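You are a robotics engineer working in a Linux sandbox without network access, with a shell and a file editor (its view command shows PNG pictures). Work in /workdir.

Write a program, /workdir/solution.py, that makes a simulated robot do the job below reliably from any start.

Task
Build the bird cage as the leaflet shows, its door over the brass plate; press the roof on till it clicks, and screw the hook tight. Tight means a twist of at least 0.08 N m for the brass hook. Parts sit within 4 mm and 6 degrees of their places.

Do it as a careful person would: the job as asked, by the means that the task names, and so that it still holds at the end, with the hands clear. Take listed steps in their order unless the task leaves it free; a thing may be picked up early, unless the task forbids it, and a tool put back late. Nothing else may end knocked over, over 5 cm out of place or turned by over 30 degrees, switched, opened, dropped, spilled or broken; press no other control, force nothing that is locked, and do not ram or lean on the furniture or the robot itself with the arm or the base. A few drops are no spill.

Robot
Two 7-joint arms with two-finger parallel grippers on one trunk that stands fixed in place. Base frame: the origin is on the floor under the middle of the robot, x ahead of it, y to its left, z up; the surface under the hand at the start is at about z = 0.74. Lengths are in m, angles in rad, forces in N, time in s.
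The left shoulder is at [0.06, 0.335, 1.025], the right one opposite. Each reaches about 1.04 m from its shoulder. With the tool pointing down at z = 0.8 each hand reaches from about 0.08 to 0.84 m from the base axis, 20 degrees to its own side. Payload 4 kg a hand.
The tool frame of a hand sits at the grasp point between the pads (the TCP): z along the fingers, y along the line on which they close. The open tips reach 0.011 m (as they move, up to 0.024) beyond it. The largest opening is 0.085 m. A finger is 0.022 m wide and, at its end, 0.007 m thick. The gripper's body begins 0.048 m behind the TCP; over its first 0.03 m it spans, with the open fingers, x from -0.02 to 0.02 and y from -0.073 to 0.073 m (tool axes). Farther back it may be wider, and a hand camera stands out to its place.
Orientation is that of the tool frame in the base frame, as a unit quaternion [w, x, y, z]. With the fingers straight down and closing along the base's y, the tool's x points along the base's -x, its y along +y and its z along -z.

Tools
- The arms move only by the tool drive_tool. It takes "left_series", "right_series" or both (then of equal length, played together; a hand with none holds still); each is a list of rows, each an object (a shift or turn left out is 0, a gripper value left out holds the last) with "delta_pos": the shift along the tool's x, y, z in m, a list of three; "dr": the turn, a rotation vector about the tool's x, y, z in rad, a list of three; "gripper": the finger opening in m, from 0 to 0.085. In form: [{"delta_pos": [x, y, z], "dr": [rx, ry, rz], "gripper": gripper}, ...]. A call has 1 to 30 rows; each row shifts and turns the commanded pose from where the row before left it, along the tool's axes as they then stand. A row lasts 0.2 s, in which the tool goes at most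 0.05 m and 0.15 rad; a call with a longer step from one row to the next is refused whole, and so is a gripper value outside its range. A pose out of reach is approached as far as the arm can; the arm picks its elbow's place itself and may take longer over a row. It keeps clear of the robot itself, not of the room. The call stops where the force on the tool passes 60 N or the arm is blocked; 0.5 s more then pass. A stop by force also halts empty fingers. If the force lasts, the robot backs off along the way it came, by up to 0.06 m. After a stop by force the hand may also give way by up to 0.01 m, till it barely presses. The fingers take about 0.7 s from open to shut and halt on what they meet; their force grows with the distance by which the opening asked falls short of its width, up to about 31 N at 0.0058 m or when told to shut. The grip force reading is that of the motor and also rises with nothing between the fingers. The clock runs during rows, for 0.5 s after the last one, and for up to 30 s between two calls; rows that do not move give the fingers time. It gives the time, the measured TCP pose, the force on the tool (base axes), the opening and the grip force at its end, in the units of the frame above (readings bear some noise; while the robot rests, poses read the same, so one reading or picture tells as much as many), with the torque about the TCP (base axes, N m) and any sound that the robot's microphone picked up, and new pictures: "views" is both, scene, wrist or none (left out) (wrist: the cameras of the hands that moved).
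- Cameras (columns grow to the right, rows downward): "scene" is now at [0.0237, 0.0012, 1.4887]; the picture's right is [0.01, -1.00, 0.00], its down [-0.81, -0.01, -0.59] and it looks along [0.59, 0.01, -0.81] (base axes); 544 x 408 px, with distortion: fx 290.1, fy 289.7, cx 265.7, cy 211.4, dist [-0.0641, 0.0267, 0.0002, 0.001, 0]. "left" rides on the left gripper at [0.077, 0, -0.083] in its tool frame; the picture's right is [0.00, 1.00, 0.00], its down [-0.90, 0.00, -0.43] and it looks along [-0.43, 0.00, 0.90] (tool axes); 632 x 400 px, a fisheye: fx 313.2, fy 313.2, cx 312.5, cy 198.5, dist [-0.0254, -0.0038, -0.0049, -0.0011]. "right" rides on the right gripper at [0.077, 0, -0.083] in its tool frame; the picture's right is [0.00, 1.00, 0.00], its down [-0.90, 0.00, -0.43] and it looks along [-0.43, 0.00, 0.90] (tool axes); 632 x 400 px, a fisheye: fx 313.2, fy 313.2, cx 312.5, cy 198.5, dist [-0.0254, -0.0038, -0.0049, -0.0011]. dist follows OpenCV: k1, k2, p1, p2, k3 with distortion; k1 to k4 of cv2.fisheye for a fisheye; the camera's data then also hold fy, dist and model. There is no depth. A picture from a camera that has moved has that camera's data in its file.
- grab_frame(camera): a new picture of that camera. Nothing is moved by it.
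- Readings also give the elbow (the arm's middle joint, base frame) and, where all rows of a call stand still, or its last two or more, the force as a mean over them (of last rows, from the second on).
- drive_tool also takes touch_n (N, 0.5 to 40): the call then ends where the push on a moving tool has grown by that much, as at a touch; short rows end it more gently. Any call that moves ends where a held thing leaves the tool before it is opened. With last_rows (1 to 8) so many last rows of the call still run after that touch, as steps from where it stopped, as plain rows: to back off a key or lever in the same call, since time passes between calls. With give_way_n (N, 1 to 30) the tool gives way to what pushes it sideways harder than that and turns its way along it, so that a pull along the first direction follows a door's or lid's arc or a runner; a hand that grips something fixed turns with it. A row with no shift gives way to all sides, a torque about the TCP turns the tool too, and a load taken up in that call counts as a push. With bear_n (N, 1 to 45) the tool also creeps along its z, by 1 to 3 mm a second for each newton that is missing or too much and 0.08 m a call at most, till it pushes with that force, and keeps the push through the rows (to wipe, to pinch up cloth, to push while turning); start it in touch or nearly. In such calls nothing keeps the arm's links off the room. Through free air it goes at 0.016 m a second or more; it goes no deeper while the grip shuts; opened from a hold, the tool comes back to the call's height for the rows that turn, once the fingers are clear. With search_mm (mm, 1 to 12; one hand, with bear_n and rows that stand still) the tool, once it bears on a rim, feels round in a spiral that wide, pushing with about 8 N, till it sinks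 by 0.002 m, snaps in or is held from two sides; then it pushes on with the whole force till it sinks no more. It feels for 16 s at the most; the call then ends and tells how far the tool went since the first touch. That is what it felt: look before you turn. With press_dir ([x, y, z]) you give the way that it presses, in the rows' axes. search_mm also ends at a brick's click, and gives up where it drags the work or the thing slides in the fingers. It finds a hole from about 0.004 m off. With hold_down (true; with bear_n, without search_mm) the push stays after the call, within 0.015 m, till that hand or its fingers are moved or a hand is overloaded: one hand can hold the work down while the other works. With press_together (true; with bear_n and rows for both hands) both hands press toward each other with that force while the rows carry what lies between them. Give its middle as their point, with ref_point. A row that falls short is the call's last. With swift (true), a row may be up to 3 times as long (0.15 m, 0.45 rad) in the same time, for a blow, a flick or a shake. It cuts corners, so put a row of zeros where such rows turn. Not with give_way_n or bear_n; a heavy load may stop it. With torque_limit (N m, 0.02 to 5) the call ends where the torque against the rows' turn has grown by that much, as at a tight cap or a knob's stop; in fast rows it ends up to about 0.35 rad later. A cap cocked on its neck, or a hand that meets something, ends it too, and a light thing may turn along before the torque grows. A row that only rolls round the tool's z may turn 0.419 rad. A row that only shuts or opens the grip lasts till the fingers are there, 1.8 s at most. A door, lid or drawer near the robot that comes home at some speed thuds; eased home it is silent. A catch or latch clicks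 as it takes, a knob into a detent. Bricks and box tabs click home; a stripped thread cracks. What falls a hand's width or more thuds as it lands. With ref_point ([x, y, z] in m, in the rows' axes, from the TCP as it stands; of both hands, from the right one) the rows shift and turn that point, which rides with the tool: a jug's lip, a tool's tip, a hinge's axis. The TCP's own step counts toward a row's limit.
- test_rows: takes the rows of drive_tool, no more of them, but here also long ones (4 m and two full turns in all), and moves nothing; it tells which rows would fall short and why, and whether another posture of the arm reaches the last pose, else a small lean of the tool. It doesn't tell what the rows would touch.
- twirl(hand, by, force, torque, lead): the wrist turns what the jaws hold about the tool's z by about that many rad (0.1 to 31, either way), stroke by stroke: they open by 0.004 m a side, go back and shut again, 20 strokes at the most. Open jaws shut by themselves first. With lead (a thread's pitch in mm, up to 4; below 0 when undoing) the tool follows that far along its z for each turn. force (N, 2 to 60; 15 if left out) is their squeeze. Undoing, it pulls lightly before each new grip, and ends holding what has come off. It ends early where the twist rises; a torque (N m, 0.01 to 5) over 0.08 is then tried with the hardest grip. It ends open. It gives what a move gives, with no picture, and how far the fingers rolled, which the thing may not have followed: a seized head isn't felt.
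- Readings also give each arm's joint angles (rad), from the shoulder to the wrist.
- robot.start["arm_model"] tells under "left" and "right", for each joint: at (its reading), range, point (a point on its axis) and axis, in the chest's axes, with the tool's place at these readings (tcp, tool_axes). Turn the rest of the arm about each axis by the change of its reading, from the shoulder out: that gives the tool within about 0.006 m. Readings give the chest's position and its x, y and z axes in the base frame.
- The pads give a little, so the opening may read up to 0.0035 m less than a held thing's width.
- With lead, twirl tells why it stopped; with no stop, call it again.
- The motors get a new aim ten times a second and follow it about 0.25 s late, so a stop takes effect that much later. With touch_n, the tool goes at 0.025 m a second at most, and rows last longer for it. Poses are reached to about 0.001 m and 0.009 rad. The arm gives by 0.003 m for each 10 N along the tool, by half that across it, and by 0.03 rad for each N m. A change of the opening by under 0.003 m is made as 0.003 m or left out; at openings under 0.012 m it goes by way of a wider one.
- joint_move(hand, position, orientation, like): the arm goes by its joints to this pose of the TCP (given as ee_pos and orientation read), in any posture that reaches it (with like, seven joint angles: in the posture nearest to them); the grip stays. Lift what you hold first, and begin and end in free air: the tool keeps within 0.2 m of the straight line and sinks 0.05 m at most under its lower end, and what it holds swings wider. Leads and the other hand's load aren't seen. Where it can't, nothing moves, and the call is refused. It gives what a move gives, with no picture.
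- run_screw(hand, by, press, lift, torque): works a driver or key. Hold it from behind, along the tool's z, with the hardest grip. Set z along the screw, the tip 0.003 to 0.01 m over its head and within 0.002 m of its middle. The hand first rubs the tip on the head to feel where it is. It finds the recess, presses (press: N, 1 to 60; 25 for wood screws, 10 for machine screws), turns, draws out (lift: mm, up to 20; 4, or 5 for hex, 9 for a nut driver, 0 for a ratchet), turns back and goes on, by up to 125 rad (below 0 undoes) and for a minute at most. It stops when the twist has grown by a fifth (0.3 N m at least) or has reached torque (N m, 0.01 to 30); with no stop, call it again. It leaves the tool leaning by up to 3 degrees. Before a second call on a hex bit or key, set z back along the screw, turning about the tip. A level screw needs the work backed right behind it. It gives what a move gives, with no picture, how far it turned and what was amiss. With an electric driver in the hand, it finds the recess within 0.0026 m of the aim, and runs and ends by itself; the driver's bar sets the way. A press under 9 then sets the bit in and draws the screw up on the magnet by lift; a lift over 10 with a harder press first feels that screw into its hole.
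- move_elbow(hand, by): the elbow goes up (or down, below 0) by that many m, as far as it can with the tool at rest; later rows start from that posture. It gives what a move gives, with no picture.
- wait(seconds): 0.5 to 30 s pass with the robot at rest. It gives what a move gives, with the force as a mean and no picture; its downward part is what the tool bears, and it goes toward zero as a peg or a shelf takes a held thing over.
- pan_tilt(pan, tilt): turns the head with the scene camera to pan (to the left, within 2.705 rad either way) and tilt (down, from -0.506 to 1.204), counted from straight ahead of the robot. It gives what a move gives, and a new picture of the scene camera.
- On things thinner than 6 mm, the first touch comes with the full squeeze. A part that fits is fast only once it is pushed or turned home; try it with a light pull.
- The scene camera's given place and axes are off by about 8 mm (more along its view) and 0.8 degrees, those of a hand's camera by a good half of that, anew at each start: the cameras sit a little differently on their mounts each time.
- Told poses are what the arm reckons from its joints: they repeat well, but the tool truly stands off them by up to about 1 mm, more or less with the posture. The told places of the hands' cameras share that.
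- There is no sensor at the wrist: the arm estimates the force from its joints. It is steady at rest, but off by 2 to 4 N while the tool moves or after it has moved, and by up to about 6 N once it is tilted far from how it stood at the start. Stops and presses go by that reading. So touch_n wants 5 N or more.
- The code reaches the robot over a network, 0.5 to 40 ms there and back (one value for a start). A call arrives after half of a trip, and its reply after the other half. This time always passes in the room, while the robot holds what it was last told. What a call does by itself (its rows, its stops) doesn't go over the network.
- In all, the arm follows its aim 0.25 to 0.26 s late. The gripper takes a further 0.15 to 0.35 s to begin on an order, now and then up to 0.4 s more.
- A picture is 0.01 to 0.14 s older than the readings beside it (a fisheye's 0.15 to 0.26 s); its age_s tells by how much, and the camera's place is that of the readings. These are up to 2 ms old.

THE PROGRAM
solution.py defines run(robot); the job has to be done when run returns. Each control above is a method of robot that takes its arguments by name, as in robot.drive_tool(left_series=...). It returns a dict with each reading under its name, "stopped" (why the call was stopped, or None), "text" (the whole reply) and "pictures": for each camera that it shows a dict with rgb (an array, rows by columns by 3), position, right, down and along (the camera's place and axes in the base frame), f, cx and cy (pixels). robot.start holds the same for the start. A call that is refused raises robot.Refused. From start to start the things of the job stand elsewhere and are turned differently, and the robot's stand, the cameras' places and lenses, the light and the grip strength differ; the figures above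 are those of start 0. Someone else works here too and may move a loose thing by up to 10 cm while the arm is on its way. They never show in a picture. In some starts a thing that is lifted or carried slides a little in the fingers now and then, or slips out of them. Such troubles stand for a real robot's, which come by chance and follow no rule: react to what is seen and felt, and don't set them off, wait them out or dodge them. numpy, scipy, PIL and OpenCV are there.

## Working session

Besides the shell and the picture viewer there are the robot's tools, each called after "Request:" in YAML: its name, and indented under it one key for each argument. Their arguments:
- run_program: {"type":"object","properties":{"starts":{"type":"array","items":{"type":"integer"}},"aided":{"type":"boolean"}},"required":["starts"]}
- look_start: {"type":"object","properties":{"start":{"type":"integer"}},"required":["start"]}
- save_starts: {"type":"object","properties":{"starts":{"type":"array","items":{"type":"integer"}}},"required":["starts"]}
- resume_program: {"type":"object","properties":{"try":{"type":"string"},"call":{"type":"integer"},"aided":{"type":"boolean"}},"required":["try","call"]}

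Start 0 reads:
time: 0.0
left_ee_pos: [0.4262, 0.1729, 1.0926]
left_orientation: [0.0, 0.0, 1.0, 0.0]
left_contact_force: [0.0, 0.0, 0.0]
left_torque: [0.0, 0.0, 0.0]
left_gripper_width: 0.0853
left_gripper_force: 0.1
left_joint angles: [0.047, 0.237, -0.463, 1.463, 0.106, 1.466, 2.63]
left_elbow: [0.157, 0.331, 1.4338]
right_ee_pos: [0.431, -0.1596, 1.104]
right_orientation: [-0.001, 0.0, 1.0, -0.001]
right_contact_force: [0.0, 0.0, 0.0]
right_torque: [0.0, 0.0, 0.0]
right_gripper_width: 0.0853
right_gripper_force: 0.1
right_joint angles: [-0.009, 0.281, -0.6, 1.395, 0.157, 1.517, 2.56]
right_elbow: [0.1732, -0.3371, 1.43]
chest position: [0.0002, 0.0, 1.0248]
chest axes: [[1.0, 0.0, 0.0], [0.0, 1.0, 0.0], [0.0, 0.0, 1.0]]
head pan, tilt: [0.014, 0.935]
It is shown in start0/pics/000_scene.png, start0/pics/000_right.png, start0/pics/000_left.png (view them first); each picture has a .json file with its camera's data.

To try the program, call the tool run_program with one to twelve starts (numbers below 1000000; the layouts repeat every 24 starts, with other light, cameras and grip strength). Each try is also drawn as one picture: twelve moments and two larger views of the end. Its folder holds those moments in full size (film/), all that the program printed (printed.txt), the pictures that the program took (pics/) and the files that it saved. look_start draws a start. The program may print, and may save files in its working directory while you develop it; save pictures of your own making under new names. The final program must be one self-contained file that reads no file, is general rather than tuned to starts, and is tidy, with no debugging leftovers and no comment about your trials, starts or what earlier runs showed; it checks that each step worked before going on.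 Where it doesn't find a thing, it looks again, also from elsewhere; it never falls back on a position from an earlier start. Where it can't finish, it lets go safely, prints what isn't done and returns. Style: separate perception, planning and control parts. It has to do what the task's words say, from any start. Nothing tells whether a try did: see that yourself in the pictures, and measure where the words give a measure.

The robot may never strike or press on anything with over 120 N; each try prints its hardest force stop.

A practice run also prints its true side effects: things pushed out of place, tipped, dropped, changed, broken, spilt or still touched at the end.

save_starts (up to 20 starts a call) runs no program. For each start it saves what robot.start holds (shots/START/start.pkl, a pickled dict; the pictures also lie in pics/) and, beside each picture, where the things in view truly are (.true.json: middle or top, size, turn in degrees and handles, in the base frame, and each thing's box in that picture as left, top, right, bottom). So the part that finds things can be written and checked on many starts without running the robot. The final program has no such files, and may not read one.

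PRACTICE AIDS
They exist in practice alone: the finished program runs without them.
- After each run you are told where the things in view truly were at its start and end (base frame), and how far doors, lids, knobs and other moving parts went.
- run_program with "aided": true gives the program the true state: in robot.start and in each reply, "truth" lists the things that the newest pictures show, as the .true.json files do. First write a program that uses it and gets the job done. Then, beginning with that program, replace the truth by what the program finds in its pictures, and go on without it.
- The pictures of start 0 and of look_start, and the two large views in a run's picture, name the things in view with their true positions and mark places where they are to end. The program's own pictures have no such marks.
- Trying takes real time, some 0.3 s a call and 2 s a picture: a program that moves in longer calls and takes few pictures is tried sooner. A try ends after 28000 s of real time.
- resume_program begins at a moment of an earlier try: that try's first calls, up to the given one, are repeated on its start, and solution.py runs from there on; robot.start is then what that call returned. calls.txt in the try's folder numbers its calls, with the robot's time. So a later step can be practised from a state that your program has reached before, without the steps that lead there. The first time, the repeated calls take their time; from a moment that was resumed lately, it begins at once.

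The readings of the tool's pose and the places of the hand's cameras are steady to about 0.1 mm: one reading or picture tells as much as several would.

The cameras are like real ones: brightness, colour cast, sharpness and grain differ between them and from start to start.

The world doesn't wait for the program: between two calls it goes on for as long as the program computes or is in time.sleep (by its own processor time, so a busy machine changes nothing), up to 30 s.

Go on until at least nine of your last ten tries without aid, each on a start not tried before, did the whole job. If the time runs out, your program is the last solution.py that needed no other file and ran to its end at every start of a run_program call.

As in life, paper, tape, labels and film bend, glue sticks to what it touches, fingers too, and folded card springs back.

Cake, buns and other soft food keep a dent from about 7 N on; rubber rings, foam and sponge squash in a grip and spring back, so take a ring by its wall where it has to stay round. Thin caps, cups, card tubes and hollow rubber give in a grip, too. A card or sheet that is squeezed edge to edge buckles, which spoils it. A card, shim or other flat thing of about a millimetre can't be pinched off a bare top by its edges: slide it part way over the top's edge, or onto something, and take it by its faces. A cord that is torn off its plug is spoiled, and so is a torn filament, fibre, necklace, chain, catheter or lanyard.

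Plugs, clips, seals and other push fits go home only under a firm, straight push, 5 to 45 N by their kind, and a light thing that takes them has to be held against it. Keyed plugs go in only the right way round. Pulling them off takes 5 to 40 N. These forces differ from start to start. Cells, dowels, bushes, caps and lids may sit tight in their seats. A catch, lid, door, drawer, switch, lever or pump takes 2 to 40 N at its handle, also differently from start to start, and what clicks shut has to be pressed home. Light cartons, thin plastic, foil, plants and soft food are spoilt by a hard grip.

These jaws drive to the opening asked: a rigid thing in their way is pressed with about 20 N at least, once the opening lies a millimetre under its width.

```bash
cd /workdir; ls -laR . | head -50; cat start0/pics/*.json; nproc; free -g; python3 -c "import cv2, scipy, numpy; print(cv2.__version__, scipy.__version__, numpy.__version__)"; pip list 2>/dev/null
```

```text
.:
total 16
drwxr-xr-x  4 agent agent 4096 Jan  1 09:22 .
drwxr-xr-x 22 root  root  4096 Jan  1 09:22 ..
drwxr-xr-x  2 agent agent 4096 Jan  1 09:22 pics
drwxr-xr-x  3 agent agent 4096 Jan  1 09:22 start0

./pics:
total 8
drwxr-xr-x 2 agent agent 4096 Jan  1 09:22 .
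drwxr-xr-x 4 agent agent 4096 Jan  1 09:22 ..

./start0:
total 12
drwxr-xr-x 3 agent agent 4096 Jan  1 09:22 .
drwxr-xr-x 4 agent agent 4096 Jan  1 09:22 ..
drwxr-xr-x 2 agent agent 4096 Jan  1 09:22 pics

./start0/pics:
total 1220
drwxr-xr-x 2 agent agent   4096 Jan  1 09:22 .
drwxr-xr-x 3 agent agent   4096 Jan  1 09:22 ..
-rw-r--r-- 1 agent agent    275 Jan  1  1970 000_left.json
-rw-r--r-- 1 agent agent 404858 Jan  1  1970 000_left.png
-rw-r--r-- 1 agent agent    276 Jan  1  1970 000_right.json
-rw-r--r-- 1 agent agent 423774 Jan  1  1970 000_right.png
-rw-r--r-- 1 agent agent    274 Jan  1  1970 000_scene.json
-rw-r--r-- 1 agent agent 394673 Jan  1  1970 000_scene.png
{"position": [0.3489, 0.1733, 1.1756], "right": [0.0003, 1.0, 0.0001], "down": [0.9029, -0.0003, 0.4298], "along": [0.4298, -0.0001, -0.9029], "f": 313.2, "cx": 312.5, "cy": 198.5, "fy": 313.2, "dist": [-0.0254, -0.0038, -0.0049, -0.0011], "model": "fisheye", "age_s": 0.241}{"position": [0.3539, -0.1604, 1.1874], "right": [-0.0006, 1.0, -0.0014], "down": [0.9036, 0.0011, 0.4282], "along": [0.4282, -0.001, -0.9036], "f": 313.2, "cx": 312.5, "cy": 198.5, "fy": 313.2, "dist": [-0.0254, -0.0038, -0.0049, -0.0011], "model": "fisheye", "age_s": 0.208}{"position": [0.0237, 0.0012, 1.4887], "right": [0.0142, -0.9999, 0.0], "down": [-0.8052, -0.0115, -0.593], "along": [0.5929, 0.0084, -0.8052], "f": 290.1, "cx": 265.7, "cy": 211.4, "fy": 289.7, "dist": [-0.0641, 0.0267, 0.0002, 0.001, 0], "model": "radial", "age_s": 0.019}2
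               total        used        free      shared  buff/cache   available
Mem:               3           0           3           0           0           3
Swap:              0           0           0
4.12.0 1.16.1 2.3.5
```

View /workdir/start0/pics/000_scene.png

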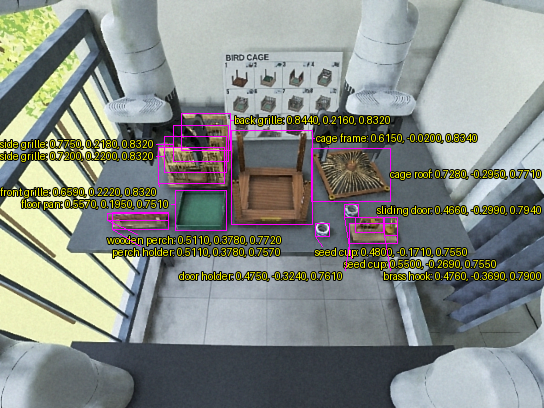

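View /workdir/start0/pics/000_right.png

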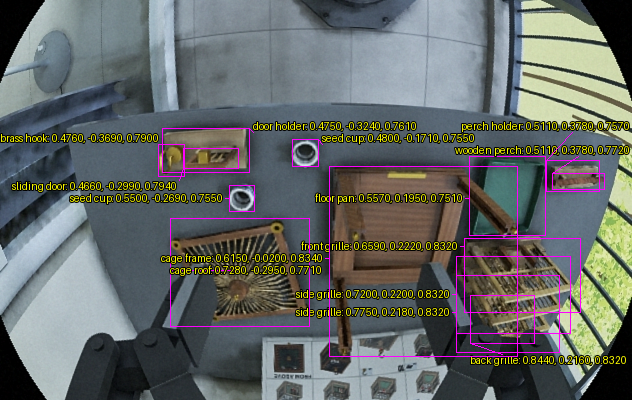

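View /workdir/start0/pics/000_left.png

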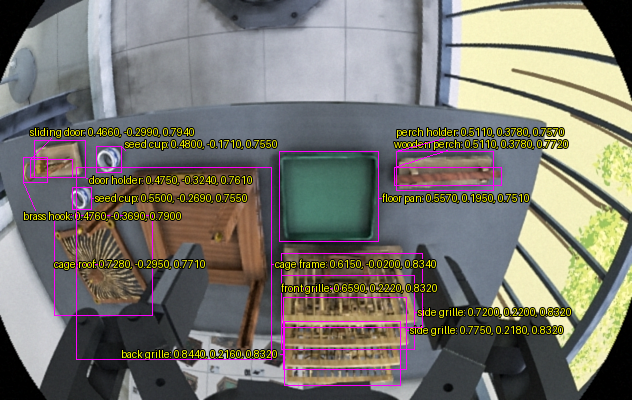

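Request:
save_starts:
  starts: [0,1,2,3,4,5,6,7,8,9,10,11]

```text
shots/0: start.pkl, pics/000_scene.true.json, pics/000_right.true.json, pics/000_left.true.json
shots/1: start.pkl, pics/000_scene.true.json, pics/000_right.true.json, pics/000_left.true.json
shots/2: start.pkl, pics/000_scene.true.json, pics/000_right.true.json, pics/000_left.true.json
shots/3: start.pkl, pics/000_scene.true.json, pics/000_right.true.json, pics/000_left.true.json
shots/4: start.pkl, pics/000_scene.true.json, pics/000_right.true.json, pics/000_left.true.json
shots/5: start.pkl, pics/000_scene.true.json, pics/000_right.true.json, pics/000_left.true.json
shots/6: start.pkl, pics/000_scene.true.json, pics/000_right.true.json, pics/000_left.true.json
shots/7: start.pkl, pics/000_scene.true.json, pics/000_right.true.json, pics/000_left.true.json
shots/8: start.pkl, pics/000_scene.true.json, pics/000_right.true.json, pics/000_left.true.json
shots/9: start.pkl, pics/000_scene.true.json, pics/000_right.true.json, pics/000_left.true.json
shots/10: start.pkl, pics/000_scene.true.json, pics/000_right.true.json, pics/000_left.true.json
shots/11: start.pkl, pics/000_scene.true.json, pics/000_right.true.json, pics/000_left.true.json
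```

Request:
look_start:
  start: 1

```text
time: 0.0
left_ee_pos: [0.507, 0.194, 1.0068]
left_orientation: [-0.001, 0.001, 1.0, 0.001]
left_contact_force: [0.0, 0.0, 0.0]
left_torque: [0.0, 0.0, 0.0]
left_gripper_width: 0.0851
left_gripper_force: 0.0
left_joint angles: [-0.08, 0.478, -0.586, 1.449, 0.267, 1.297, 2.615]
left_elbow: [0.249, 0.3521, 1.4002]
right_ee_pos: [0.4186, -0.191, 1.0747]
right_orientation: [0.001, 0.0, 1.0, 0.001]
right_contact_force: [0.0, 0.0, 0.0]
right_torque: [0.0, 0.0, 0.0]
right_gripper_width: 0.0851
right_gripper_force: 0.0
right_joint angles: [-0.394, 0.323, -1.037, 1.545, 0.279, 1.429, 2.484]
right_elbow: [0.175, -0.3869, 1.426]
chest position: [0.0001, -0.0001, 1.0247]
chest axes: [[1.0, 0.0, 0.0], [0.0, 1.0, 0.0], [0.0, 0.0, 1.0]]
head pan, tilt: [0.009, 0.859]
pictures: runs/002_start1/pics/000_scene.png, runs/002_start1/pics/000_right.png, runs/002_start1/pics/000_left.png
```

```bash
cd /workdir; cat shots/0/pics/000_scene.true.json; echo; cat shots/1/pics/000_scene.true.json; ls -R shots/0 runs; python3 -c "
import pickle
d=pickle.load(open('shots/0/start.pkl','rb'))
for k,v in d.items():
    if k=='pictures':
        for c,p in v.items(): print(c,{a:(b if a!='rgb' else b.shape) for a,b in p.items()})
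    else: print(k,repr(v))
"; which gcc g++ cc; python3 -V; python3 -c "help('modules')" 2>/dev/null | tail -80
```

```text
{"time_s": 0.0, "things": [{"name": "side grille", "centre": [0.72, 0.22, 0.832], "size": [0.18, 0.02, 0.148], "yaw": -92.0, "tilt": 0, "foot_top_z": [0.758, 0.906], "box": [164, 136, 226, 172]}, {"name": "side grille", "centre": [0.775, 0.218, 0.832], "size": [0.18, 0.02, 0.148], "yaw": -92.0, "tilt": 0, "foot_top_z": [0.758, 0.906], "box": [173, 125, 228, 161]}, {"name": "back grille", "centre": [0.844, 0.216, 0.832], "size": [0.18, 0.047, 0.148], "yaw": -92.0, "tilt": 0, "foot_top_z": [0.758, 0.906], "box": [181, 113, 230, 150]}, {"name": "front grille", "centre": [0.659, 0.222, 0.832], "size": [0.18, 0.016, 0.148], "yaw": -92.0, "tilt": 0, "foot_top_z": [0.758, 0.906], "box": [158, 147, 224, 183]}, {"name": "sliding door", "centre": [0.466, -0.299, 0.794], "size": [0.058, 0.022, 0.072], "yaw": -90.0, "tilt": 1, "foot_top_z": [0.758, 0.83], "box": [355, 217, 383, 232]}, {"name": "floor pan", "centre": [0.557, 0.195, 0.751], "size": [0.14, 0.14, 0.022], "yaw": -89.0, "tilt": 0, "foot_top_z": [0.74, 0.762], "box": [175, 190, 226, 230]}, {"name": "wooden perch", "centre": [0.511, 0.378, 0.772], "size": [0.18, 0.012, 0.012], "yaw": -86.0, "tilt": 0, "foot_top_z": [0.766, 0.778], "box": [107, 213, 168, 220]}, {"name": "seed cup", "centre": [0.48, -0.171, 0.755], "size": [0.037, 0.037, 0.031], "yaw": -105.0, "tilt": 0, "foot_top_z": [0.74, 0.771], "box": [315, 223, 329, 236]}, {"name": "seed cup", "centre": [0.55, -0.269, 0.755], "size": [0.037, 0.037, 0.031], "yaw": -101.0, "tilt": 0, "foot_top_z": [0.74, 0.771], "box": [344, 204, 358, 217]}, {"name": "cage roof", "centre": [0.728, -0.295, 0.771], "size": [0.216, 0.216, 0.063], "yaw": -78.0, "tilt":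 0, "foot_top_z": [0.74, 0.803], "box": [311, 148, 390, 201]}, {"name": "brass hook", "centre": [0.476, -0.369, 0.79], "size": [0.038, 0.026, 0.063], "yaw": 0.0, "tilt": 0, "foot_top_z": [0.758, 0.821], "box": [384, 217, 397, 235]}, {"name": "door holder", "centre": [0.475, -0.324, 0.761], "size": [0.13, 0.06, 0.042], "yaw": -90.0, "tilt": 0, "foot_top_z": [0.74, 0.782], "box": [349, 223, 397, 243]}, {"name": "perch holder", "centre": [0.511, 0.378, 0.757], "size": [0.16, 0.044, 0.034], "yaw": -86.0, "tilt": 0, "foot_top_z": [0.74, 0.774], "box": [112, 212, 168, 229]}, {"name": "cage frame", "centre": [0.615, -0.02, 0.834], "size": [0.216, 0.216, 0.189], "yaw": -90.0, "tilt": 0, "foot_top_z": [0.74, 0.929], "box": [231, 130, 312, 224]}]}
{"time_s": 0.0, "things": [{"name": "side grille", "centre": [0.735, 0.238, 0.832], "size": [0.18, 0.02, 0.148], "yaw": -88.0, "tilt": 0, "foot_top_z": [0.758, 0.906], "box": [174, 160, 226, 196]}, {"name": "side grille", "centre": [0.79, 0.24, 0.832], "size": [0.18, 0.02, 0.148], "yaw": -88.0, "tilt": 0, "foot_top_z": [0.758, 0.906], "box": [180, 150, 227, 185]}, {"name": "back grille", "centre": [0.858, 0.242, 0.832], "size": [0.18, 0.047, 0.148], "yaw": -88.0, "tilt": 0, "foot_top_z": [0.758, 0.906], "box": [191, 140, 228, 172]}, {"name": "front grille", "centre": [0.673, 0.235, 0.832], "size": [0.18, 0.016, 0.148], "yaw": -88.0, "tilt": 0, "foot_top_z": [0.758, 0.906], "box": [168, 172, 225, 206]}, {"name": "sliding door", "centre": [0.547, -0.389, 0.794], "size": [0.058, 0.022, 0.072], "yaw": -108.0, "tilt": 1, "foot_top_z": [0.758, 0.83], "box": [385, 219, 413, 235]}, {"name": "floor pan", "centre": [0.532, 0.204, 0.751], "size": [0.14, 0.14, 0.022], "yaw": -90.0, "tilt": 0, "foot_top_z": [0.74, 0.762], "box": [174, 223, 227, 264]},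 {"name": "wooden perch", "centre": [0.574, 0.389, 0.772], "size": [0.18, 0.012, 0.012], "yaw": -115.0, "tilt": 0, "foot_top_z": [0.766, 0.778], "box": [122, 216, 168, 239]}, {"name": "seed cup", "centre": [0.467, -0.152, 0.755], "size": [0.037, 0.037, 0.031], "yaw": -68.0, "tilt": 0, "foot_top_z": [0.74, 0.771], "box": [314, 253, 328, 268]}, {"name": "seed cup", "centre": [0.573, -0.213, 0.755], "size": [0.037, 0.037, 0.031], "yaw": -71.0, "tilt": 0, "foot_top_z": [0.74, 0.771], "box": [331, 224, 344, 237]}, {"name": "cage roof", "centre": [0.72, -0.28, 0.771], "size": [0.216, 0.216, 0.063], "yaw": -90.0, "tilt": 0, "foot_top_z": [0.74, 0.803], "box": [315, 178, 387, 225]}, {"name": "brass hook", "centre": [0.534, -0.458, 0.79], "size": [0.038, 0.026, 0.063], "yaw": -18.0, "tilt": 0, "foot_top_z": [0.758, 0.821], "box": [414, 227, 427, 245]}, {"name": "perch holder", "centre": [0.574, 0.389, 0.757], "size": [0.16, 0.044, 0.034], "yaw": -115.0, "tilt": 0, "foot_top_z": [0.74, 0.774], "box": [123, 217, 171, 247]}, {"name": "cage frame", "centre": [0.615, -0.02, 0.834], "size": [0.216, 0.216, 0.189], "yaw": -90.0, "tilt": 0, "foot_top_z": [0.74, 0.929], "box": [235, 159, 317, 251]}, {"name": "grille holder", "centre": [0.763, 0.239, 0.765], "size": [0.2, 0.2, 0.05], "yaw": -88.0, "tilt": 0, "foot_top_z": [0.74, 0.79], "box": [168, 165, 231, 212]}, {"name": "door holder", "centre": [0.548, -0.415, 0.761], "size": [0.13, 0.06, 0.042], "yaw": -108.0, "tilt": 0, "foot_top_z": [0.74, 0.782], "box": [379, 226, 425, 253]}]}runs:
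002_start1

runs/002_start1:
pics

runs/002_start1/pics:
000_left.json
000_left.png
000_right.json
000_right.png
000_scene.json
000_scene.png

shots/0:
pics
start.pkl

shots/0/pics:
000_left.json
000_left.png
000_left.true.json
000_right.json
000_right.png
000_right.true.json
000_scene.json
000_scene.png
000_scene.true.json
stopped None
text 'time: 0.0\nleft_ee_pos: [0.4262, 0.1729, 1.0926]\nleft_orientation: [0.0, 0.0, 1.0, 0.0]\nleft_contact_force: [0.0, 0.0, 0.0]\nleft_torque: [0.0, 0.0, 0.0]\nleft_gripper_width: 0.0853\nleft_gripper_force: 0.1\nleft_joint angles: [0.047, 0.237, -0.463, 1.463, 0.106, 1.466, 2.63]\nleft_elbow: [0.157, 0.331, 1.4338]\nright_ee_pos: [0.431, -0.1596, 1.104]\nright_orientation: [-0.001, 0.0, 1.0, -0.001]\nright_contact_force: [0.0, 0.0, 0.0]\nright_torque: [0.0, 0.0, 0.0]\nright_gripper_width: 0.0853\nright_gripper_force: 0.1\nright_joint angles: [-0.009, 0.281, -0.6, 1.395, 0.157, 1.517, 2.56]\nright_elbow: [0.1732, -0.3371, 1.43]\nchest position: [0.0002, 0.0, 1.0248]\nchest axes: [[1.0, 0.0, 0.0], [0.0, 1.0, 0.0], [0.0, 0.0, 1.0]]\nhead pan, tilt: [0.014, 0.935]'
time 0.0
left_ee_pos [0.4262, 0.1729, 1.0926]
left_orientation [0.0, 0.0, 1.0, 0.0]
left_contact_force [0.0, 0.0, 0.0]
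left_torque [0.0, 0.0, 0.0]
left_gripper_width 0.0853
left_gripper_force 0.1
left_joint angles [0.047, 0.237, -0.463, 1.463, 0.106, 1.466, 2.63]
left_elbow [0.157, 0.331, 1.4338]
right_ee_pos [0.431, -0.1596, 1.104]
right_orientation [-0.001, 0.0, 1.0, -0.001]
right_contact_force [0.0, 0.0, 0.0]
right_torque [0.0, 0.0, 0.0]
right_gripper_width 0.0853
right_gripper_force 0.1
right_joint angles [-0.009, 0.281, -0.6, 1.395, 0.157, 1.517, 2.56]
right_elbow [0.1732, -0.3371, 1.43]
chest position [0.0002, 0.0, 1.0248]
chest axes [[1.0, 0.0, 0.0], [0.0, 1.0, 0.0], [0.0, 0.0, 1.0]]
head pan, tilt [0.014, 0.935]
scene {'position': array([2.3700e-02, 1.2000e-03, 1.4887e+00]), 'right': array([ 0.0142, -0.9999,  0.    ]), 'down': array([-0.8052, -0.0115, -0.593 ]), 'along': array([ 0.5929,  0.0084, -0.8052]), 'f': 290.1, 'cx': 265.7, 'cy': 211.4, 'fy': 289.7, 'dist': array([-0.0641,  0.0267,  0.0002,  0.001 ,  0.    ]), 'model': 'radial', 'age_s': 0.019, 'rgb': (408, 544, 3)}
right {'position': array([ 0.3539, -0.1604,  1.1874]), 'right': array([-6.0e-04,  1.0e+00, -1.4e-03]), 'down': array([0.9036, 0.0011, 0.4282]), 'along': array([ 0.4282, -0.001 , -0.9036]), 'f': 313.2, 'cx': 312.5, 'cy': 198.5, 'fy': 313.2, 'dist': array([-0.0254, -0.0038, -0.0049, -0.0011]), 'model': 'fisheye', 'age_s': 0.208, 'rgb': (400, 632, 3)}
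left {'position': array([0.3489, 0.1733, 1.1756]), 'right': array([3.e-04, 1.e+00, 1.e-04]), 'down': array([ 9.029e-01, -3.000e-04,  4.298e-01]), 'along': array([ 4.298e-01, -1.000e-04, -9.029e-01]), 'f': 313.2, 'cx': 312.5, 'cy': 198.5, 'fy': 313.2, 'dist': array([-0.0254, -0.0038, -0.0049, -0.0011]), 'model': 'fisheye', 'age_s': 0.241, 'rgb': (400, 632, 3)}
arm_model {'left': {'at': [0.04782, 0.23806, -0.46286, 1.46241, 0.10647, 1.4659, 2.63091], 'range': [[-3.05433, 3.05433], [-2.19911, 2.19911], [-3.05433, 3.05433], [0.03491, 2.53073], [-3.05433, 3.05433], [-2.04204, 2.04204], [-3.05433, 3.05433]], 'point': [[0.06, 0.33, -0.1284], [0.0603, 0.3354, 0.0], [0.1101, 0.3394, 0.2044], [0.1567, 0.3314, 0.4096], [0.3345, 0.2246, 0.3884], [0.4263, 0.1729, 0.3773], [0.4262, 0.1728, 0.2099]], 'axis': [[0.0, 0.0, -1.0], [0.0478, 0.9989, 0.0], [0.2356, -0.0113, 0.9718], [0.4763, 0.873, -0.1053], [0.8677, -0.486, -0.1047], [0.4887, 0.8725, 0.0003], [0.0001, 0.0003, -1.0]], 'slides': [False, False, False, False, False, False, False], 'tcp': [0.4263, 0.1729, 0.0678], 'tool_axes': [[-1.0, -0.0001, -0.0001], [-0.0001, 1.0, 0.0003], [0.0001, 0.0003, -1.0]]}, 'right': {'at': [-0.00855, 0.2803, -0.60057, 1.39434, 0.15725, 1.51669, 2.56005], 'range': [[-3.05433, 3.05433], [-2.19911, 2.19911], [-3.05433, 3.05433], [0.03491, 2.53073], [-3.05433, 3.05433], [-2.04204, 2.04204], [-3.05433, 3.05433]], 'point': [[0.06, -0.33, -0.1284], [0.06, -0.3354, 0.0], [0.1181, -0.3422, 0.2022], [0.1729, -0.3375, 0.4053], [0.3433, -0.2177, 0.3946], [0.4315, -0.1594, 0.3887], [0.4311, -0.1594, 0.2212]], 'axis': [[0.0, 0.0, 1.0], [0.0085, 1.0, 0.0], [-0.2767, 0.0024, -0.961], [-0.5359, 0.8297, 0.1563], [-0.8338, -0.5492, 0.0561], [-0.5501, 0.8351, 0.0], [0.0017, 0.0011, 1.0]], 'slides': [False, False, False,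 False, False, False, False], 'tcp': [0.4309, -0.1596, 0.0792], 'tool_axes': [[-1.0, -0.0008, 0.0017], [-0.0008, 1.0, -0.0011], [-0.0017, -0.0011, -1.0]]}}
Python 3.13.15
__future__          _string             fileinput           resource
__hello__           _strptime           fnmatch             rlcompleter
__phello__          _struct             fractions           robot_link
_abc                _suggestions        fsspec              runpy
_aix_support        _symtable           ftplib              sched
_android_support    _sysconfig          functools           scipy
_apple_support      _sysconfigdata__linux_x86_64-linux-gnu gc                  secrets
_ast                _testbuffer         genericpath         select
_asyncio            _testcapi           getopt              selectors
_bisect             _testclinic         getpass             shelve
_blake2             _testclinic_limited gettext             shlex
_bz2                _testexternalinspection glfw                shutil
_codecs             _testimportmultiple glob                signal
_codecs_cn          _testinternalcapi   graphlib            site
_codecs_hk          _testlimitedcapi    grp                 smtplib
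_codecs_iso2022     _testmultiphase     gzip                socket
_codecs_jp          _testsinglephase    hashlib             socketserver
_codecs_kr          _thread             heapq               sqlite3
_codecs_tw          _threading_local    hmac                sre_compile
_collections        _tokenize           html                sre_constants
_collections_abc    _tracemalloc        http                sre_parse
_colorize           _typing             idlelib             ssl
_compat_pickle      _uuid               imaplib             stat
_compression        _warnings           importlib           statistics
_contextvars        _weakref            importlib_resources string
_csv                _weakrefset         inspect             stringprep
_ctypes             _xxtestfuzz         io                  struct
_ctypes_test        _zoneinfo           ipaddress           subprocess
_curses             abc                 itertools           symtable
_curses_panel       absl                json                sys
_datetime           antigravity         keyword             sysconfig
_dbm                argparse            linecache           syslog
_decimal            array               locale              tabnanny
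_elementtree        ast                 logging             tarfile
_functools          asyncio             lzma                tempfile
_gdbm               atexit              mailbox             termios
_hashlib            base64              marshal             test
_heapq              bdb                 math                textwrap
_imp                binascii            mimetypes           this
_interpchannels     bisect              mmap                threading
_interpqueues       builtins            modulefinder        time
_interpreters       bz2                 mujoco              timeit
_io                 cProfile            multiprocessing     tkinter
_ios_support        calendar            netrc               token
_json               cmath               ntpath              tokenize
_locale             cmd                 nturl2path          tomllib
_lsprof             code                numbers             trace
_lzma               codecs              numpy               traceback
_markupbase         codeop              opcode              tracemalloc
_md5                collections         operator            tty
_multibytecodec     colorsys            optparse            turtle
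_multiprocessing    compileall          os                  turtledemo
_opcode             concurrent          pathlib             types
_opcode_metadata    configparser        pdb                 typing
_operator           contextlib          pickle              typing_extensions
_osx_support        contextvars         pickletools         unicodedata
_pickle             copy                pkgutil             unittest
_posixshmem         copyreg             platform            urllib
_posixsubprocess    csv                 plistlib            uuid
_py_abc             ctypes              poplib              venv
_pydatetime         curses              posix               warnings
_pydecimal          cv2                 posixpath           wave
_pyio               dataclasses         pprint              weakref
_pylong             datetime            profile             webbrowser
_pyrepl             dbm                 pstats              wsgiref
_queue              decimal             pty                 xml
_random             difflib             pwd                 xmlrpc
_sha1               dis                 py_compile          xxlimited
_sha2               doctest             pyclbr              xxlimited_35
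_sha3               email               pydoc               xxsubtype
_signal             encodings           pydoc_data          zipapp
_sitebuiltins       ensurepip           pyexpat             zipfile
_socket             enum                queue               zipimport
_sqlite3            errno               quopri              zipp
_sre                etils               random              zlib
_ssl                faulthandler        re                  zoneinfo

Enter any module name to get more help.  Or, type "modules spam" to search
for modules whose name or summary contain the string "spam".
which: no gcc in (/usr/local/sbin:/usr/local/bin:/usr/sbin:/usr/bin:/sbin:/bin)
which: no g++ in (/usr/local/sbin:/usr/local/bin:/usr/sbin:/usr/bin:/sbin:/bin)
which: no cc in (/usr/local/sbin:/usr/local/bin:/usr/sbin:/usr/bin:/sbin:/bin)
```

View /workdir/runs/002_start1/pics/000_scene.png

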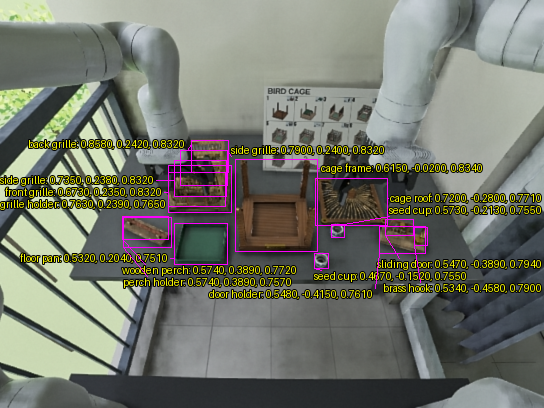

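```bash
cd /workdir; cat > tab.py <<'E'
import json,glob,sys
rows={}
for s in range(24):
    T={}
    for c in ['scene','left','right']:
        try: d=json.load(open(f'shots/{s}/pics/000_{c}.true.json'))
        except: continue
        for t in d['things']:
            T[(t['name'],tuple(t['centre']))]=t
    for (n,c),t in T.items():
        rows.setdefault(n,[]).append((s,t['centre'],t['yaw'],t['size'],{k:v for k,v in t.items() if k not in('name','centre','yaw','size','box','tilt')}))
for n in rows:
    print(n)
    for r in rows[n]: print('  ',*r)
E
python3 tab.py; python3 -c "
import pickle,numpy as np,cv2
ims=[]
for s in range(12):
    d=pickle.load(open(f'shots/{s}/start.pkl','rb'))
    ims.append(d['pictures']['scene']['rgb'][30:300,60:484])
    print(s,d['left_ee_pos'],d['right_ee_pos'],d['chest position'],d['head pan, tilt'],d['pictures']['scene']['position'])
im=np.vstack([np.hstack(ims[i*3:i*3+3]) for i in range(4)])
cv2.imwrite('pics/m.png',im[:,:,::-1])
"
```

```text
side grille
   0 [0.72, 0.22, 0.832] -92.0 [0.18, 0.02, 0.148] {'foot_top_z': [0.758, 0.906]}
   0 [0.775, 0.218, 0.832] -92.0 [0.18, 0.02, 0.148] {'foot_top_z': [0.758, 0.906]}
   1 [0.735, 0.238, 0.832] -88.0 [0.18, 0.02, 0.148] {'foot_top_z': [0.758, 0.906]}
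   1 [0.79, 0.24, 0.832] -88.0 [0.18, 0.02, 0.148] {'foot_top_z': [0.758, 0.906]}
   2 [0.713, 0.21, 0.832] -91.0 [0.18, 0.02, 0.148] {'foot_top_z': [0.758, 0.906]}
   2 [0.768, 0.209, 0.832] -91.0 [0.18, 0.02, 0.148] {'foot_top_z': [0.758, 0.906]}
   3 [0.752, 0.228, 0.832] -83.0 [0.18, 0.02, 0.148] {'foot_top_z': [0.758, 0.906]}
   3 [0.806, 0.235, 0.832] -83.0 [0.18, 0.02, 0.148] {'foot_top_z': [0.758, 0.906]}
   4 [0.767, 0.283, 0.832] -108.0 [0.18, 0.02, 0.148] {'foot_top_z': [0.758, 0.906]}
   4 [0.819, 0.266, 0.832] -108.0 [0.18, 0.02, 0.148] {'foot_top_z': [0.758, 0.906]}
   5 [0.751, 0.284, 0.832] -79.0 [0.18, 0.02, 0.148] {'foot_top_z': [0.758, 0.906]}
   5 [0.805, 0.294, 0.832] -79.0 [0.18, 0.02, 0.148] {'foot_top_z': [0.758, 0.906]}
   6 [0.733, 0.233, 0.832] -101.0 [0.18, 0.02, 0.148] {'foot_top_z': [0.758, 0.906]}
   6 [0.787, 0.222, 0.832] -101.0 [0.18, 0.02, 0.148] {'foot_top_z': [0.758, 0.906]}
   7 [0.723, 0.251, 0.832] -98.0 [0.18, 0.02, 0.148] {'foot_top_z': [0.758, 0.906]}
   7 [0.777, 0.243, 0.832] -98.0 [0.18, 0.02, 0.148] {'foot_top_z': [0.758, 0.906]}
   8 [0.725, 0.255, 0.832] -98.0 [0.18, 0.02, 0.148] {'foot_top_z': [0.758, 0.906]}
   8 [0.779, 0.247, 0.832] -98.0 [0.18, 0.02, 0.148] {'foot_top_z': [0.758, 0.906]}
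   9 [0.746, 0.266, 0.832] -63.0 [0.18, 0.02, 0.148] {'foot_top_z': [0.758, 0.906]}
   9 [0.796, 0.29, 0.832] -63.0 [0.18, 0.02, 0.148] {'foot_top_z': [0.758, 0.906]}
   10 [0.724, 0.259, 0.832] -83.0 [0.18, 0.02, 0.148] {'foot_top_z': [0.758, 0.906]}
   10 [0.778, 0.265, 0.832] -83.0 [0.18, 0.02, 0.148] {'foot_top_z': [0.758, 0.906]}
   11 [0.732, 0.247, 0.832] -99.0 [0.18, 0.02, 0.148] {'foot_top_z': [0.758, 0.906]}
   11 [0.787, 0.239, 0.832] -99.0 [0.18, 0.02, 0.148] {'foot_top_z': [0.758, 0.906]}
back grille
   0 [0.844, 0.216, 0.832] -92.0 [0.18, 0.047, 0.148] {'foot_top_z': [0.758, 0.906]}
   1 [0.858, 0.242, 0.832] -88.0 [0.18, 0.047, 0.148] {'foot_top_z': [0.758, 0.906]}
   2 [0.837, 0.207, 0.832] -91.0 [0.18, 0.047, 0.148] {'foot_top_z': [0.758, 0.906]}
   3 [0.874, 0.243, 0.832] -83.0 [0.18, 0.047, 0.148] {'foot_top_z': [0.758, 0.906]}
   4 [0.884, 0.246, 0.832] -108.0 [0.18, 0.047, 0.148] {'foot_top_z': [0.758, 0.906]}
   5 [0.872, 0.307, 0.832] -79.0 [0.18, 0.047, 0.148] {'foot_top_z': [0.758, 0.906]}
   6 [0.854, 0.209, 0.832] -101.0 [0.18, 0.047, 0.148] {'foot_top_z': [0.758, 0.906]}
   7 [0.845, 0.234, 0.832] -98.0 [0.18, 0.047, 0.148] {'foot_top_z': [0.758, 0.906]}
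   8 [0.847, 0.237, 0.832] -98.0 [0.18, 0.047, 0.148] {'foot_top_z': [0.758, 0.906]}
   9 [0.857, 0.321, 0.832] -63.0 [0.18, 0.047, 0.148] {'foot_top_z': [0.758, 0.906]}
   10 [0.846, 0.273, 0.832] -83.0 [0.18, 0.047, 0.148] {'foot_top_z': [0.758, 0.906]}
   11 [0.854, 0.229, 0.832] -99.0 [0.18, 0.047, 0.148] {'foot_top_z': [0.758, 0.906]}
front grille
   0 [0.659, 0.222, 0.832] -92.0 [0.18, 0.016, 0.148] {'foot_top_z': [0.758, 0.906]}
   1 [0.673, 0.235, 0.832] -88.0 [0.18, 0.016, 0.148] {'foot_top_z': [0.758, 0.906]}
   2 [0.652, 0.211, 0.832] -91.0 [0.18, 0.016, 0.148] {'foot_top_z': [0.758, 0.906]}
   3 [0.69, 0.221, 0.832] -83.0 [0.18, 0.016, 0.148] {'foot_top_z': [0.758, 0.906]}
   4 [0.708, 0.302, 0.832] -108.0 [0.18, 0.016, 0.148] {'foot_top_z': [0.758, 0.906]}
   5 [0.69, 0.272, 0.832] -79.0 [0.18, 0.016, 0.148] {'foot_top_z': [0.758, 0.906]}
   6 [0.673, 0.245, 0.832] -101.0 [0.18, 0.016, 0.148] {'foot_top_z': [0.758, 0.906]}
   7 [0.662, 0.259, 0.832] -98.0 [0.18, 0.016, 0.148] {'foot_top_z': [0.758, 0.906]}
   8 [0.664, 0.263, 0.832] -98.0 [0.18, 0.016, 0.148] {'foot_top_z': [0.758, 0.906]}
   9 [0.691, 0.238, 0.832] -63.0 [0.18, 0.016, 0.148] {'foot_top_z': [0.758, 0.906]}
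   10 [0.662, 0.252, 0.832] -83.0 [0.18, 0.016, 0.148] {'foot_top_z': [0.758, 0.906]}
   11 [0.671, 0.257, 0.832] -99.0 [0.18, 0.016, 0.148] {'foot_top_z': [0.758, 0.906]}
sliding door
   0 [0.466, -0.299, 0.794] -90.0 [0.058, 0.022, 0.072] {'foot_top_z': [0.758, 0.83]}
   1 [0.547, -0.389, 0.794] -108.0 [0.058, 0.022, 0.072] {'foot_top_z': [0.758, 0.83]}
   2 [0.503, -0.381, 0.794] -85.0 [0.058, 0.022, 0.072] {'foot_top_z': [0.758, 0.83]}
   3 [0.49, -0.328, 0.794] -97.0 [0.058, 0.022, 0.072] {'foot_top_z': [0.758, 0.83]}
   4 [0.465, -0.344, 0.794] -94.0 [0.058, 0.022, 0.072] {'foot_top_z': [0.758, 0.83]}
   5 [0.513, -0.331, 0.794] -93.0 [0.058, 0.022, 0.072] {'foot_top_z': [0.758, 0.83]}
   6 [0.535, -0.385, 0.794] -92.0 [0.058, 0.022, 0.072] {'foot_top_z': [0.758, 0.83]}
   7 [0.462, -0.252, 0.794] -96.0 [0.058, 0.022, 0.072] {'foot_top_z': [0.758, 0.83]}
   8 [0.519, -0.37, 0.794] -90.0 [0.058, 0.022, 0.072] {'foot_top_z': [0.758, 0.83]}
   9 [0.466, -0.34, 0.794] -83.0 [0.058, 0.022, 0.072] {'foot_top_z': [0.758, 0.83]}
   10 [0.509, -0.363, 0.794] -126.0 [0.058, 0.022, 0.072] {'foot_top_z': [0.758, 0.83]}
   11 [0.515, -0.345, 0.794] -99.0 [0.058, 0.022, 0.072] {'foot_top_z': [0.758, 0.83]}
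floor pan
   0 [0.557, 0.195, 0.751] -89.0 [0.14, 0.14, 0.022] {'foot_top_z': [0.74, 0.762]}
   1 [0.532, 0.204, 0.751] -90.0 [0.14, 0.14, 0.022] {'foot_top_z': [0.74, 0.762]}
   2 [0.533, 0.192, 0.751] -93.0 [0.14, 0.14, 0.022] {'foot_top_z': [0.74, 0.762]}
   3 [0.545, 0.191, 0.751] -80.0 [0.14, 0.14, 0.022] {'foot_top_z': [0.74, 0.762]}
   4 [0.532, 0.179, 0.751] -90.0 [0.14, 0.14, 0.022] {'foot_top_z': [0.74, 0.762]}
   5 [0.517, 0.188, 0.751] -84.0 [0.14, 0.14, 0.022] {'foot_top_z': [0.74, 0.762]}
   6 [0.55, 0.19, 0.751] -90.0 [0.14, 0.14, 0.022] {'foot_top_z': [0.74, 0.762]}
   7 [0.536, 0.187, 0.751] -92.0 [0.14, 0.14, 0.022] {'foot_top_z': [0.74, 0.762]}
   8 [0.529, 0.183, 0.751] -85.0 [0.14, 0.14, 0.022] {'foot_top_z': [0.74, 0.762]}
   9 [0.526, 0.187, 0.751] -80.0 [0.14, 0.14, 0.022] {'foot_top_z': [0.74, 0.762]}
   10 [0.532, 0.18, 0.751] -87.0 [0.14, 0.14, 0.022] {'foot_top_z': [0.74, 0.762]}
   11 [0.551, 0.183, 0.751] -84.0 [0.14, 0.14, 0.022] {'foot_top_z': [0.74, 0.762]}
wooden perch
   0 [0.511, 0.378, 0.772] -86.0 [0.18, 0.012, 0.012] {'foot_top_z': [0.766, 0.778]}
   1 [0.574, 0.389, 0.772] -115.0 [0.18, 0.012, 0.012] {'foot_top_z': [0.766, 0.778]}
   2 [0.539, 0.378, 0.772] -66.0 [0.18, 0.012, 0.012] {'foot_top_z': [0.766, 0.778]}
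   3 [0.506, 0.38, 0.772] -74.0 [0.18, 0.012, 0.012] {'foot_top_z': [0.766, 0.778]}
   4 [0.514, 0.388, 0.772] -101.0 [0.18, 0.012, 0.012] {'foot_top_z': [0.766, 0.778]}
   5 [0.5, 0.38, 0.772] -115.0 [0.18, 0.012, 0.012] {'foot_top_z': [0.766, 0.778]}
   6 [0.539, 0.373, 0.772] -108.0 [0.18, 0.012, 0.012] {'foot_top_z': [0.766, 0.778]}
   7 [0.539, 0.392, 0.772] -89.0 [0.18, 0.012, 0.012] {'foot_top_z': [0.766, 0.778]}
   8 [0.551, 0.375, 0.772] -63.0 [0.18, 0.012, 0.012] {'foot_top_z': [0.766, 0.778]}
   9 [0.531, 0.378, 0.772] -70.0 [0.18, 0.012, 0.012] {'foot_top_z': [0.766, 0.778]}
   10 [0.503, 0.368, 0.772] -66.0 [0.18, 0.012, 0.012] {'foot_top_z': [0.766, 0.778]}
   11 [0.485, 0.384, 0.772] -107.0 [0.18, 0.012, 0.012] {'foot_top_z': [0.766, 0.778]}
seed cup
   0 [0.48, -0.171, 0.755] -105.0 [0.037, 0.037, 0.031] {'foot_top_z': [0.74, 0.771]}
   0 [0.55, -0.269, 0.755] -101.0 [0.037, 0.037, 0.031] {'foot_top_z': [0.74, 0.771]}
   1 [0.467, -0.152, 0.755] -68.0 [0.037, 0.037, 0.031] {'foot_top_z': [0.74, 0.771]}
   1 [0.573, -0.213, 0.755] -71.0 [0.037, 0.037, 0.031] {'foot_top_z': [0.74, 0.771]}
   2 [0.542, -0.197, 0.755] -92.0 [0.037, 0.037, 0.031] {'foot_top_z': [0.74, 0.771]}
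   2 [0.461, -0.15, 0.755] -70.0 [0.037, 0.037, 0.031] {'foot_top_z': [0.74, 0.771]}
   3 [0.538, -0.191, 0.755] -88.0 [0.037, 0.037, 0.031] {'foot_top_z': [0.74, 0.771]}
   3 [0.466, -0.14, 0.755] -93.0 [0.037, 0.037, 0.031] {'foot_top_z': [0.74, 0.771]}
   4 [0.468, -0.116, 0.755] -91.0 [0.037, 0.037, 0.031] {'foot_top_z': [0.74, 0.771]}
   4 [0.481, -0.211, 0.755] -68.0 [0.037, 0.037, 0.031] {'foot_top_z': [0.74, 0.771]}
   5 [0.53, -0.178, 0.755] -87.0 [0.037, 0.037, 0.031] {'foot_top_z': [0.74, 0.771]}
   5 [0.497, -0.255, 0.755] -94.0 [0.037, 0.037, 0.031] {'foot_top_z': [0.74, 0.771]}
   6 [0.46, -0.158, 0.755] -93.0 [0.037, 0.037, 0.031] {'foot_top_z': [0.74, 0.771]}
   6 [0.552, -0.244, 0.755] -124.0 [0.037, 0.037, 0.031] {'foot_top_z': [0.74, 0.771]}
   7 [0.571, -0.176, 0.755] -92.0 [0.037, 0.037, 0.031] {'foot_top_z': [0.74, 0.771]}
   7 [0.577, -0.281, 0.755] -85.0 [0.037, 0.037, 0.031] {'foot_top_z': [0.74, 0.771]}
   8 [0.553, -0.17, 0.755] -87.0 [0.037, 0.037, 0.031] {'foot_top_z': [0.74, 0.771]}
   8 [0.477, -0.247, 0.755] -125.0 [0.037, 0.037, 0.031] {'foot_top_z': [0.74, 0.771]}
   9 [0.486, -0.167, 0.755] -68.0 [0.037, 0.037, 0.031] {'foot_top_z': [0.74, 0.771]}
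   9 [0.459, -0.24, 0.755] -93.0 [0.037, 0.037, 0.031] {'foot_top_z': [0.74, 0.771]}
   10 [0.512, -0.167, 0.755] -108.0 [0.037, 0.037, 0.031] {'foot_top_z': [0.74, 0.771]}
   10 [0.517, -0.278, 0.755] -63.0 [0.037, 0.037, 0.031] {'foot_top_z': [0.74, 0.771]}
   11 [0.463, -0.163, 0.755] -66.0 [0.037, 0.037, 0.031] {'foot_top_z': [0.74, 0.771]}
   11 [0.564, -0.167, 0.755] -91.0 [0.037, 0.037, 0.031] {'foot_top_z': [0.74, 0.771]}
cage roof
   0 [0.728, -0.295, 0.771] -78.0 [0.216, 0.216, 0.063] {'foot_top_z': [0.74, 0.803]}
   1 [0.72, -0.28, 0.771] -90.0 [0.216, 0.216, 0.063] {'foot_top_z': [0.74, 0.803]}
   2 [0.701, -0.264, 0.771] -90.0 [0.216, 0.216, 0.063] {'foot_top_z': [0.74, 0.803]}
   3 [0.722, -0.27, 0.771] -97.0 [0.216, 0.216, 0.063] {'foot_top_z': [0.74, 0.803]}
   4 [0.703, -0.267, 0.771] -82.0 [0.216, 0.216, 0.063] {'foot_top_z': [0.74, 0.803]}
   5 [0.706, -0.275, 0.771] -96.0 [0.216, 0.216, 0.063] {'foot_top_z': [0.74, 0.803]}
   6 [0.72, -0.292, 0.771] -89.0 [0.216, 0.216, 0.063] {'foot_top_z': [0.74, 0.803]}
   7 [0.73, -0.27, 0.771] -86.0 [0.216, 0.216, 0.063] {'foot_top_z': [0.74, 0.803]}
   8 [0.71, -0.262, 0.771] -94.0 [0.216, 0.216, 0.063] {'foot_top_z': [0.74, 0.803]}
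   9 [0.705, -0.288, 0.771] -88.0 [0.216, 0.216, 0.063] {'foot_top_z': [0.74, 0.803]}
   10 [0.693, -0.291, 0.771] -92.0 [0.216, 0.216, 0.063] {'foot_top_z': [0.74, 0.803]}
   11 [0.716, -0.314, 0.771] -88.0 [0.216, 0.216, 0.063] {'foot_top_z': [0.74, 0.803]}
brass hook
   0 [0.476, -0.369, 0.79] 0.0 [0.038, 0.026, 0.063] {'foot_top_z': [0.758, 0.821]}
   1 [0.534, -0.458, 0.79] -18.0 [0.038, 0.026, 0.063] {'foot_top_z': [0.758, 0.821]}
   2 [0.518, -0.45, 0.79] 5.0 [0.038, 0.026, 0.063] {'foot_top_z': [0.758, 0.821]}
   3 [0.491, -0.399, 0.79] -7.0 [0.038, 0.026, 0.063] {'foot_top_z': [0.758, 0.821]}
   4 [0.47, -0.414, 0.79] -4.0 [0.038, 0.026, 0.063] {'foot_top_z': [0.758, 0.821]}
   5 [0.519, -0.401, 0.79] -3.0 [0.038, 0.026, 0.063] {'foot_top_z': [0.758, 0.821]}
   6 [0.541, -0.456, 0.79] -2.0 [0.038, 0.026, 0.063] {'foot_top_z': [0.758, 0.821]}
   7 [0.464, -0.322, 0.79] -6.0 [0.038, 0.026, 0.063] {'foot_top_z': [0.758, 0.821]}
   8 [0.529, -0.44, 0.79] 0.0 [0.038, 0.026, 0.063] {'foot_top_z': [0.758, 0.821]}
   9 [0.484, -0.408, 0.79] 7.0 [0.038, 0.026, 0.063] {'foot_top_z': [0.758, 0.821]}
   10 [0.476, -0.425, 0.79] -36.0 [0.038, 0.026, 0.063] {'foot_top_z': [0.758, 0.821]}
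   11 [0.513, -0.416, 0.79] -9.0 [0.038, 0.026, 0.063] {'foot_top_z': [0.758, 0.821]}
door holder
   0 [0.475, -0.324, 0.761] -90.0 [0.13, 0.06, 0.042] {'foot_top_z': [0.74, 0.782]}
   1 [0.548, -0.415, 0.761] -108.0 [0.13, 0.06, 0.042] {'foot_top_z': [0.74, 0.782]}
   2 [0.514, -0.405, 0.761] -85.0 [0.13, 0.06, 0.042] {'foot_top_z': [0.74, 0.782]}
   3 [0.496, -0.354, 0.761] -97.0 [0.13, 0.06, 0.042] {'foot_top_z': [0.74, 0.782]}
   4 [0.473, -0.369, 0.761] -94.0 [0.13, 0.06, 0.042] {'foot_top_z': [0.74, 0.782]}
   5 [0.521, -0.356, 0.761] -93.0 [0.13, 0.06, 0.042] {'foot_top_z': [0.74, 0.782]}
   6 [0.543, -0.411, 0.761] -92.0 [0.13, 0.06, 0.042] {'foot_top_z': [0.74, 0.782]}
   7 [0.468, -0.278, 0.761] -96.0 [0.13, 0.06, 0.042] {'foot_top_z': [0.74, 0.782]}
   8 [0.529, -0.395, 0.761] -90.0 [0.13, 0.06, 0.042] {'foot_top_z': [0.74, 0.782]}
   9 [0.478, -0.364, 0.761] -83.0 [0.13, 0.06, 0.042] {'foot_top_z': [0.74, 0.782]}
   10 [0.502, -0.388, 0.761] -126.0 [0.13, 0.06, 0.042] {'foot_top_z': [0.74, 0.782]}
   11 [0.52, -0.371, 0.761] -99.0 [0.13, 0.06, 0.042] {'foot_top_z': [0.74, 0.782]}
perch holder
   0 [0.511, 0.378, 0.757] -86.0 [0.16, 0.044, 0.034] {'foot_top_z': [0.74, 0.774]}
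   1 [0.574, 0.389, 0.757] -115.0 [0.16, 0.044, 0.034] {'foot_top_z': [0.74, 0.774]}
   3 [0.506, 0.38, 0.757] -74.0 [0.16, 0.044, 0.034] {'foot_top_z': [0.74, 0.774]}
   4 [0.514, 0.388, 0.757] -101.0 [0.16, 0.044, 0.034] {'foot_top_z': [0.74, 0.774]}
   5 [0.5, 0.38, 0.757] -115.0 [0.16, 0.044, 0.034] {'foot_top_z': [0.74, 0.774]}
   7 [0.539, 0.392, 0.757] -89.0 [0.16, 0.044, 0.034] {'foot_top_z': [0.74, 0.774]}
   11 [0.485, 0.384, 0.757] -107.0 [0.16, 0.044, 0.034] {'foot_top_z': [0.74, 0.774]}
cage frame
   0 [0.615, -0.02, 0.834] -90.0 [0.216, 0.216, 0.189] {'foot_top_z': [0.74, 0.929]}
   1 [0.615, -0.02, 0.834] -90.0 [0.216, 0.216, 0.189] {'foot_top_z': [0.74, 0.929]}
   2 [0.615, -0.02, 0.834] -90.0 [0.216, 0.216, 0.189] {'foot_top_z': [0.74, 0.929]}
   3 [0.615, -0.02, 0.834] -90.0 [0.216, 0.216, 0.189] {'foot_top_z': [0.74, 0.929]}
   4 [0.615, -0.02, 0.834] -90.0 [0.216, 0.216, 0.189] {'foot_top_z': [0.74, 0.929]}
   5 [0.615, -0.02, 0.834] -90.0 [0.216, 0.216, 0.189] {'foot_top_z': [0.74, 0.929]}
   6 [0.615, -0.02, 0.834] -90.0 [0.216, 0.216, 0.189] {'foot_top_z': [0.74, 0.929]}
   7 [0.615, -0.02, 0.834] -90.0 [0.216, 0.216, 0.189] {'foot_top_z': [0.74, 0.929]}
   8 [0.615, -0.02, 0.834] -90.0 [0.216, 0.216, 0.189] {'foot_top_z': [0.74, 0.929]}
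   9 [0.615, -0.02, 0.834] -90.0 [0.216, 0.216, 0.189] {'foot_top_z': [0.74, 0.929]}
   10 [0.615, -0.02, 0.834] -90.0 [0.216, 0.216, 0.189] {'foot_top_z': [0.74, 0.929]}
   11 [0.615, -0.02, 0.834] -90.0 [0.216, 0.216, 0.189] {'foot_top_z': [0.74, 0.929]}
grille holder
   1 [0.763, 0.239, 0.765] -88.0 [0.2, 0.2, 0.05] {'foot_top_z': [0.74, 0.79]}
   11 [0.76, 0.243, 0.765] -99.0 [0.2, 0.2, 0.05] {'foot_top_z': [0.74, 0.79]}
0 [0.4262, 0.1729, 1.0926] [0.431, -0.1596, 1.104] [0.0002, 0.0, 1.0248] [0.014, 0.935] [2.3700e-02 1.2000e-03 1.4887e+00]
1 [0.507, 0.194, 1.0068] [0.4186, -0.191, 1.0747] [0.0001, -0.0001, 1.0247] [0.009, 0.859] [2.850e-02 8.000e-04 1.495e+00]
2 [0.3238, 0.5575, 1.141] [0.4295, -0.1648, 1.0713] [0.0001, -0.0001, 1.0248] [-0.033, 0.855] [ 0.0288 -0.0029  1.4955]
3 [0.4209, 0.1856, 1.1024] [0.5085, -0.1917, 1.023] [0.0001, 0.0001, 1.0248] [0.009, 0.826] [3.060e-02 8.000e-04 1.498e+00]
4 [0.5099, 0.7413, 1.0028] [0.51, -0.1882, 1.0141] [0.0, -0.0, 1.0247] [0.017, 0.756] [0.0343 0.0016 1.5041]
5 [0.5074, 0.7445, 1.0008] [0.425, -0.1762, 1.0882] [-0.0002, -0.0, 1.0246] [0.098, 0.866] [0.0277 0.0082 1.4944]
6 [0.3264, 0.554, 1.1469] [0.4835, -0.2481, 1.0038] [-0.0, 0.0, 1.0248] [-0.068, 0.969] [ 0.0214 -0.0053  1.4862]
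7 [0.5023, 0.7488, 0.998] [0.4146, -0.1991, 1.0927] [-0.0, -0.0001, 1.0249] [0.182, 0.721] [0.0345 0.0166 1.5073]
8 [0.3229, 0.5581, 1.1282] [0.4687, -0.275, 1.0519] [0.0, -0.0001, 1.0249] [0.066, 0.763] [0.0337 0.0059 1.5035]
9 [0.3158, 0.5672, 1.1457] [0.479, -0.2564, 1.046] [0.0001, -0.0002, 1.0247] [-0.087, 0.909] [ 0.0251 -0.0072  1.4909]
10 [0.3236, 0.5588, 1.1697] [0.4946, -0.2253, 1.0003] [0.0001, -0.0001, 1.0248] [0.051, 0.78] [0.0329 0.0045 1.5018]
11 [0.494, 0.226, 1.0113] [0.5054, -0.1996, 1.0467] [0.0001, -0.0002, 1.025] [0.073, 0.848] [0.0306 0.0064 1.4943]
```

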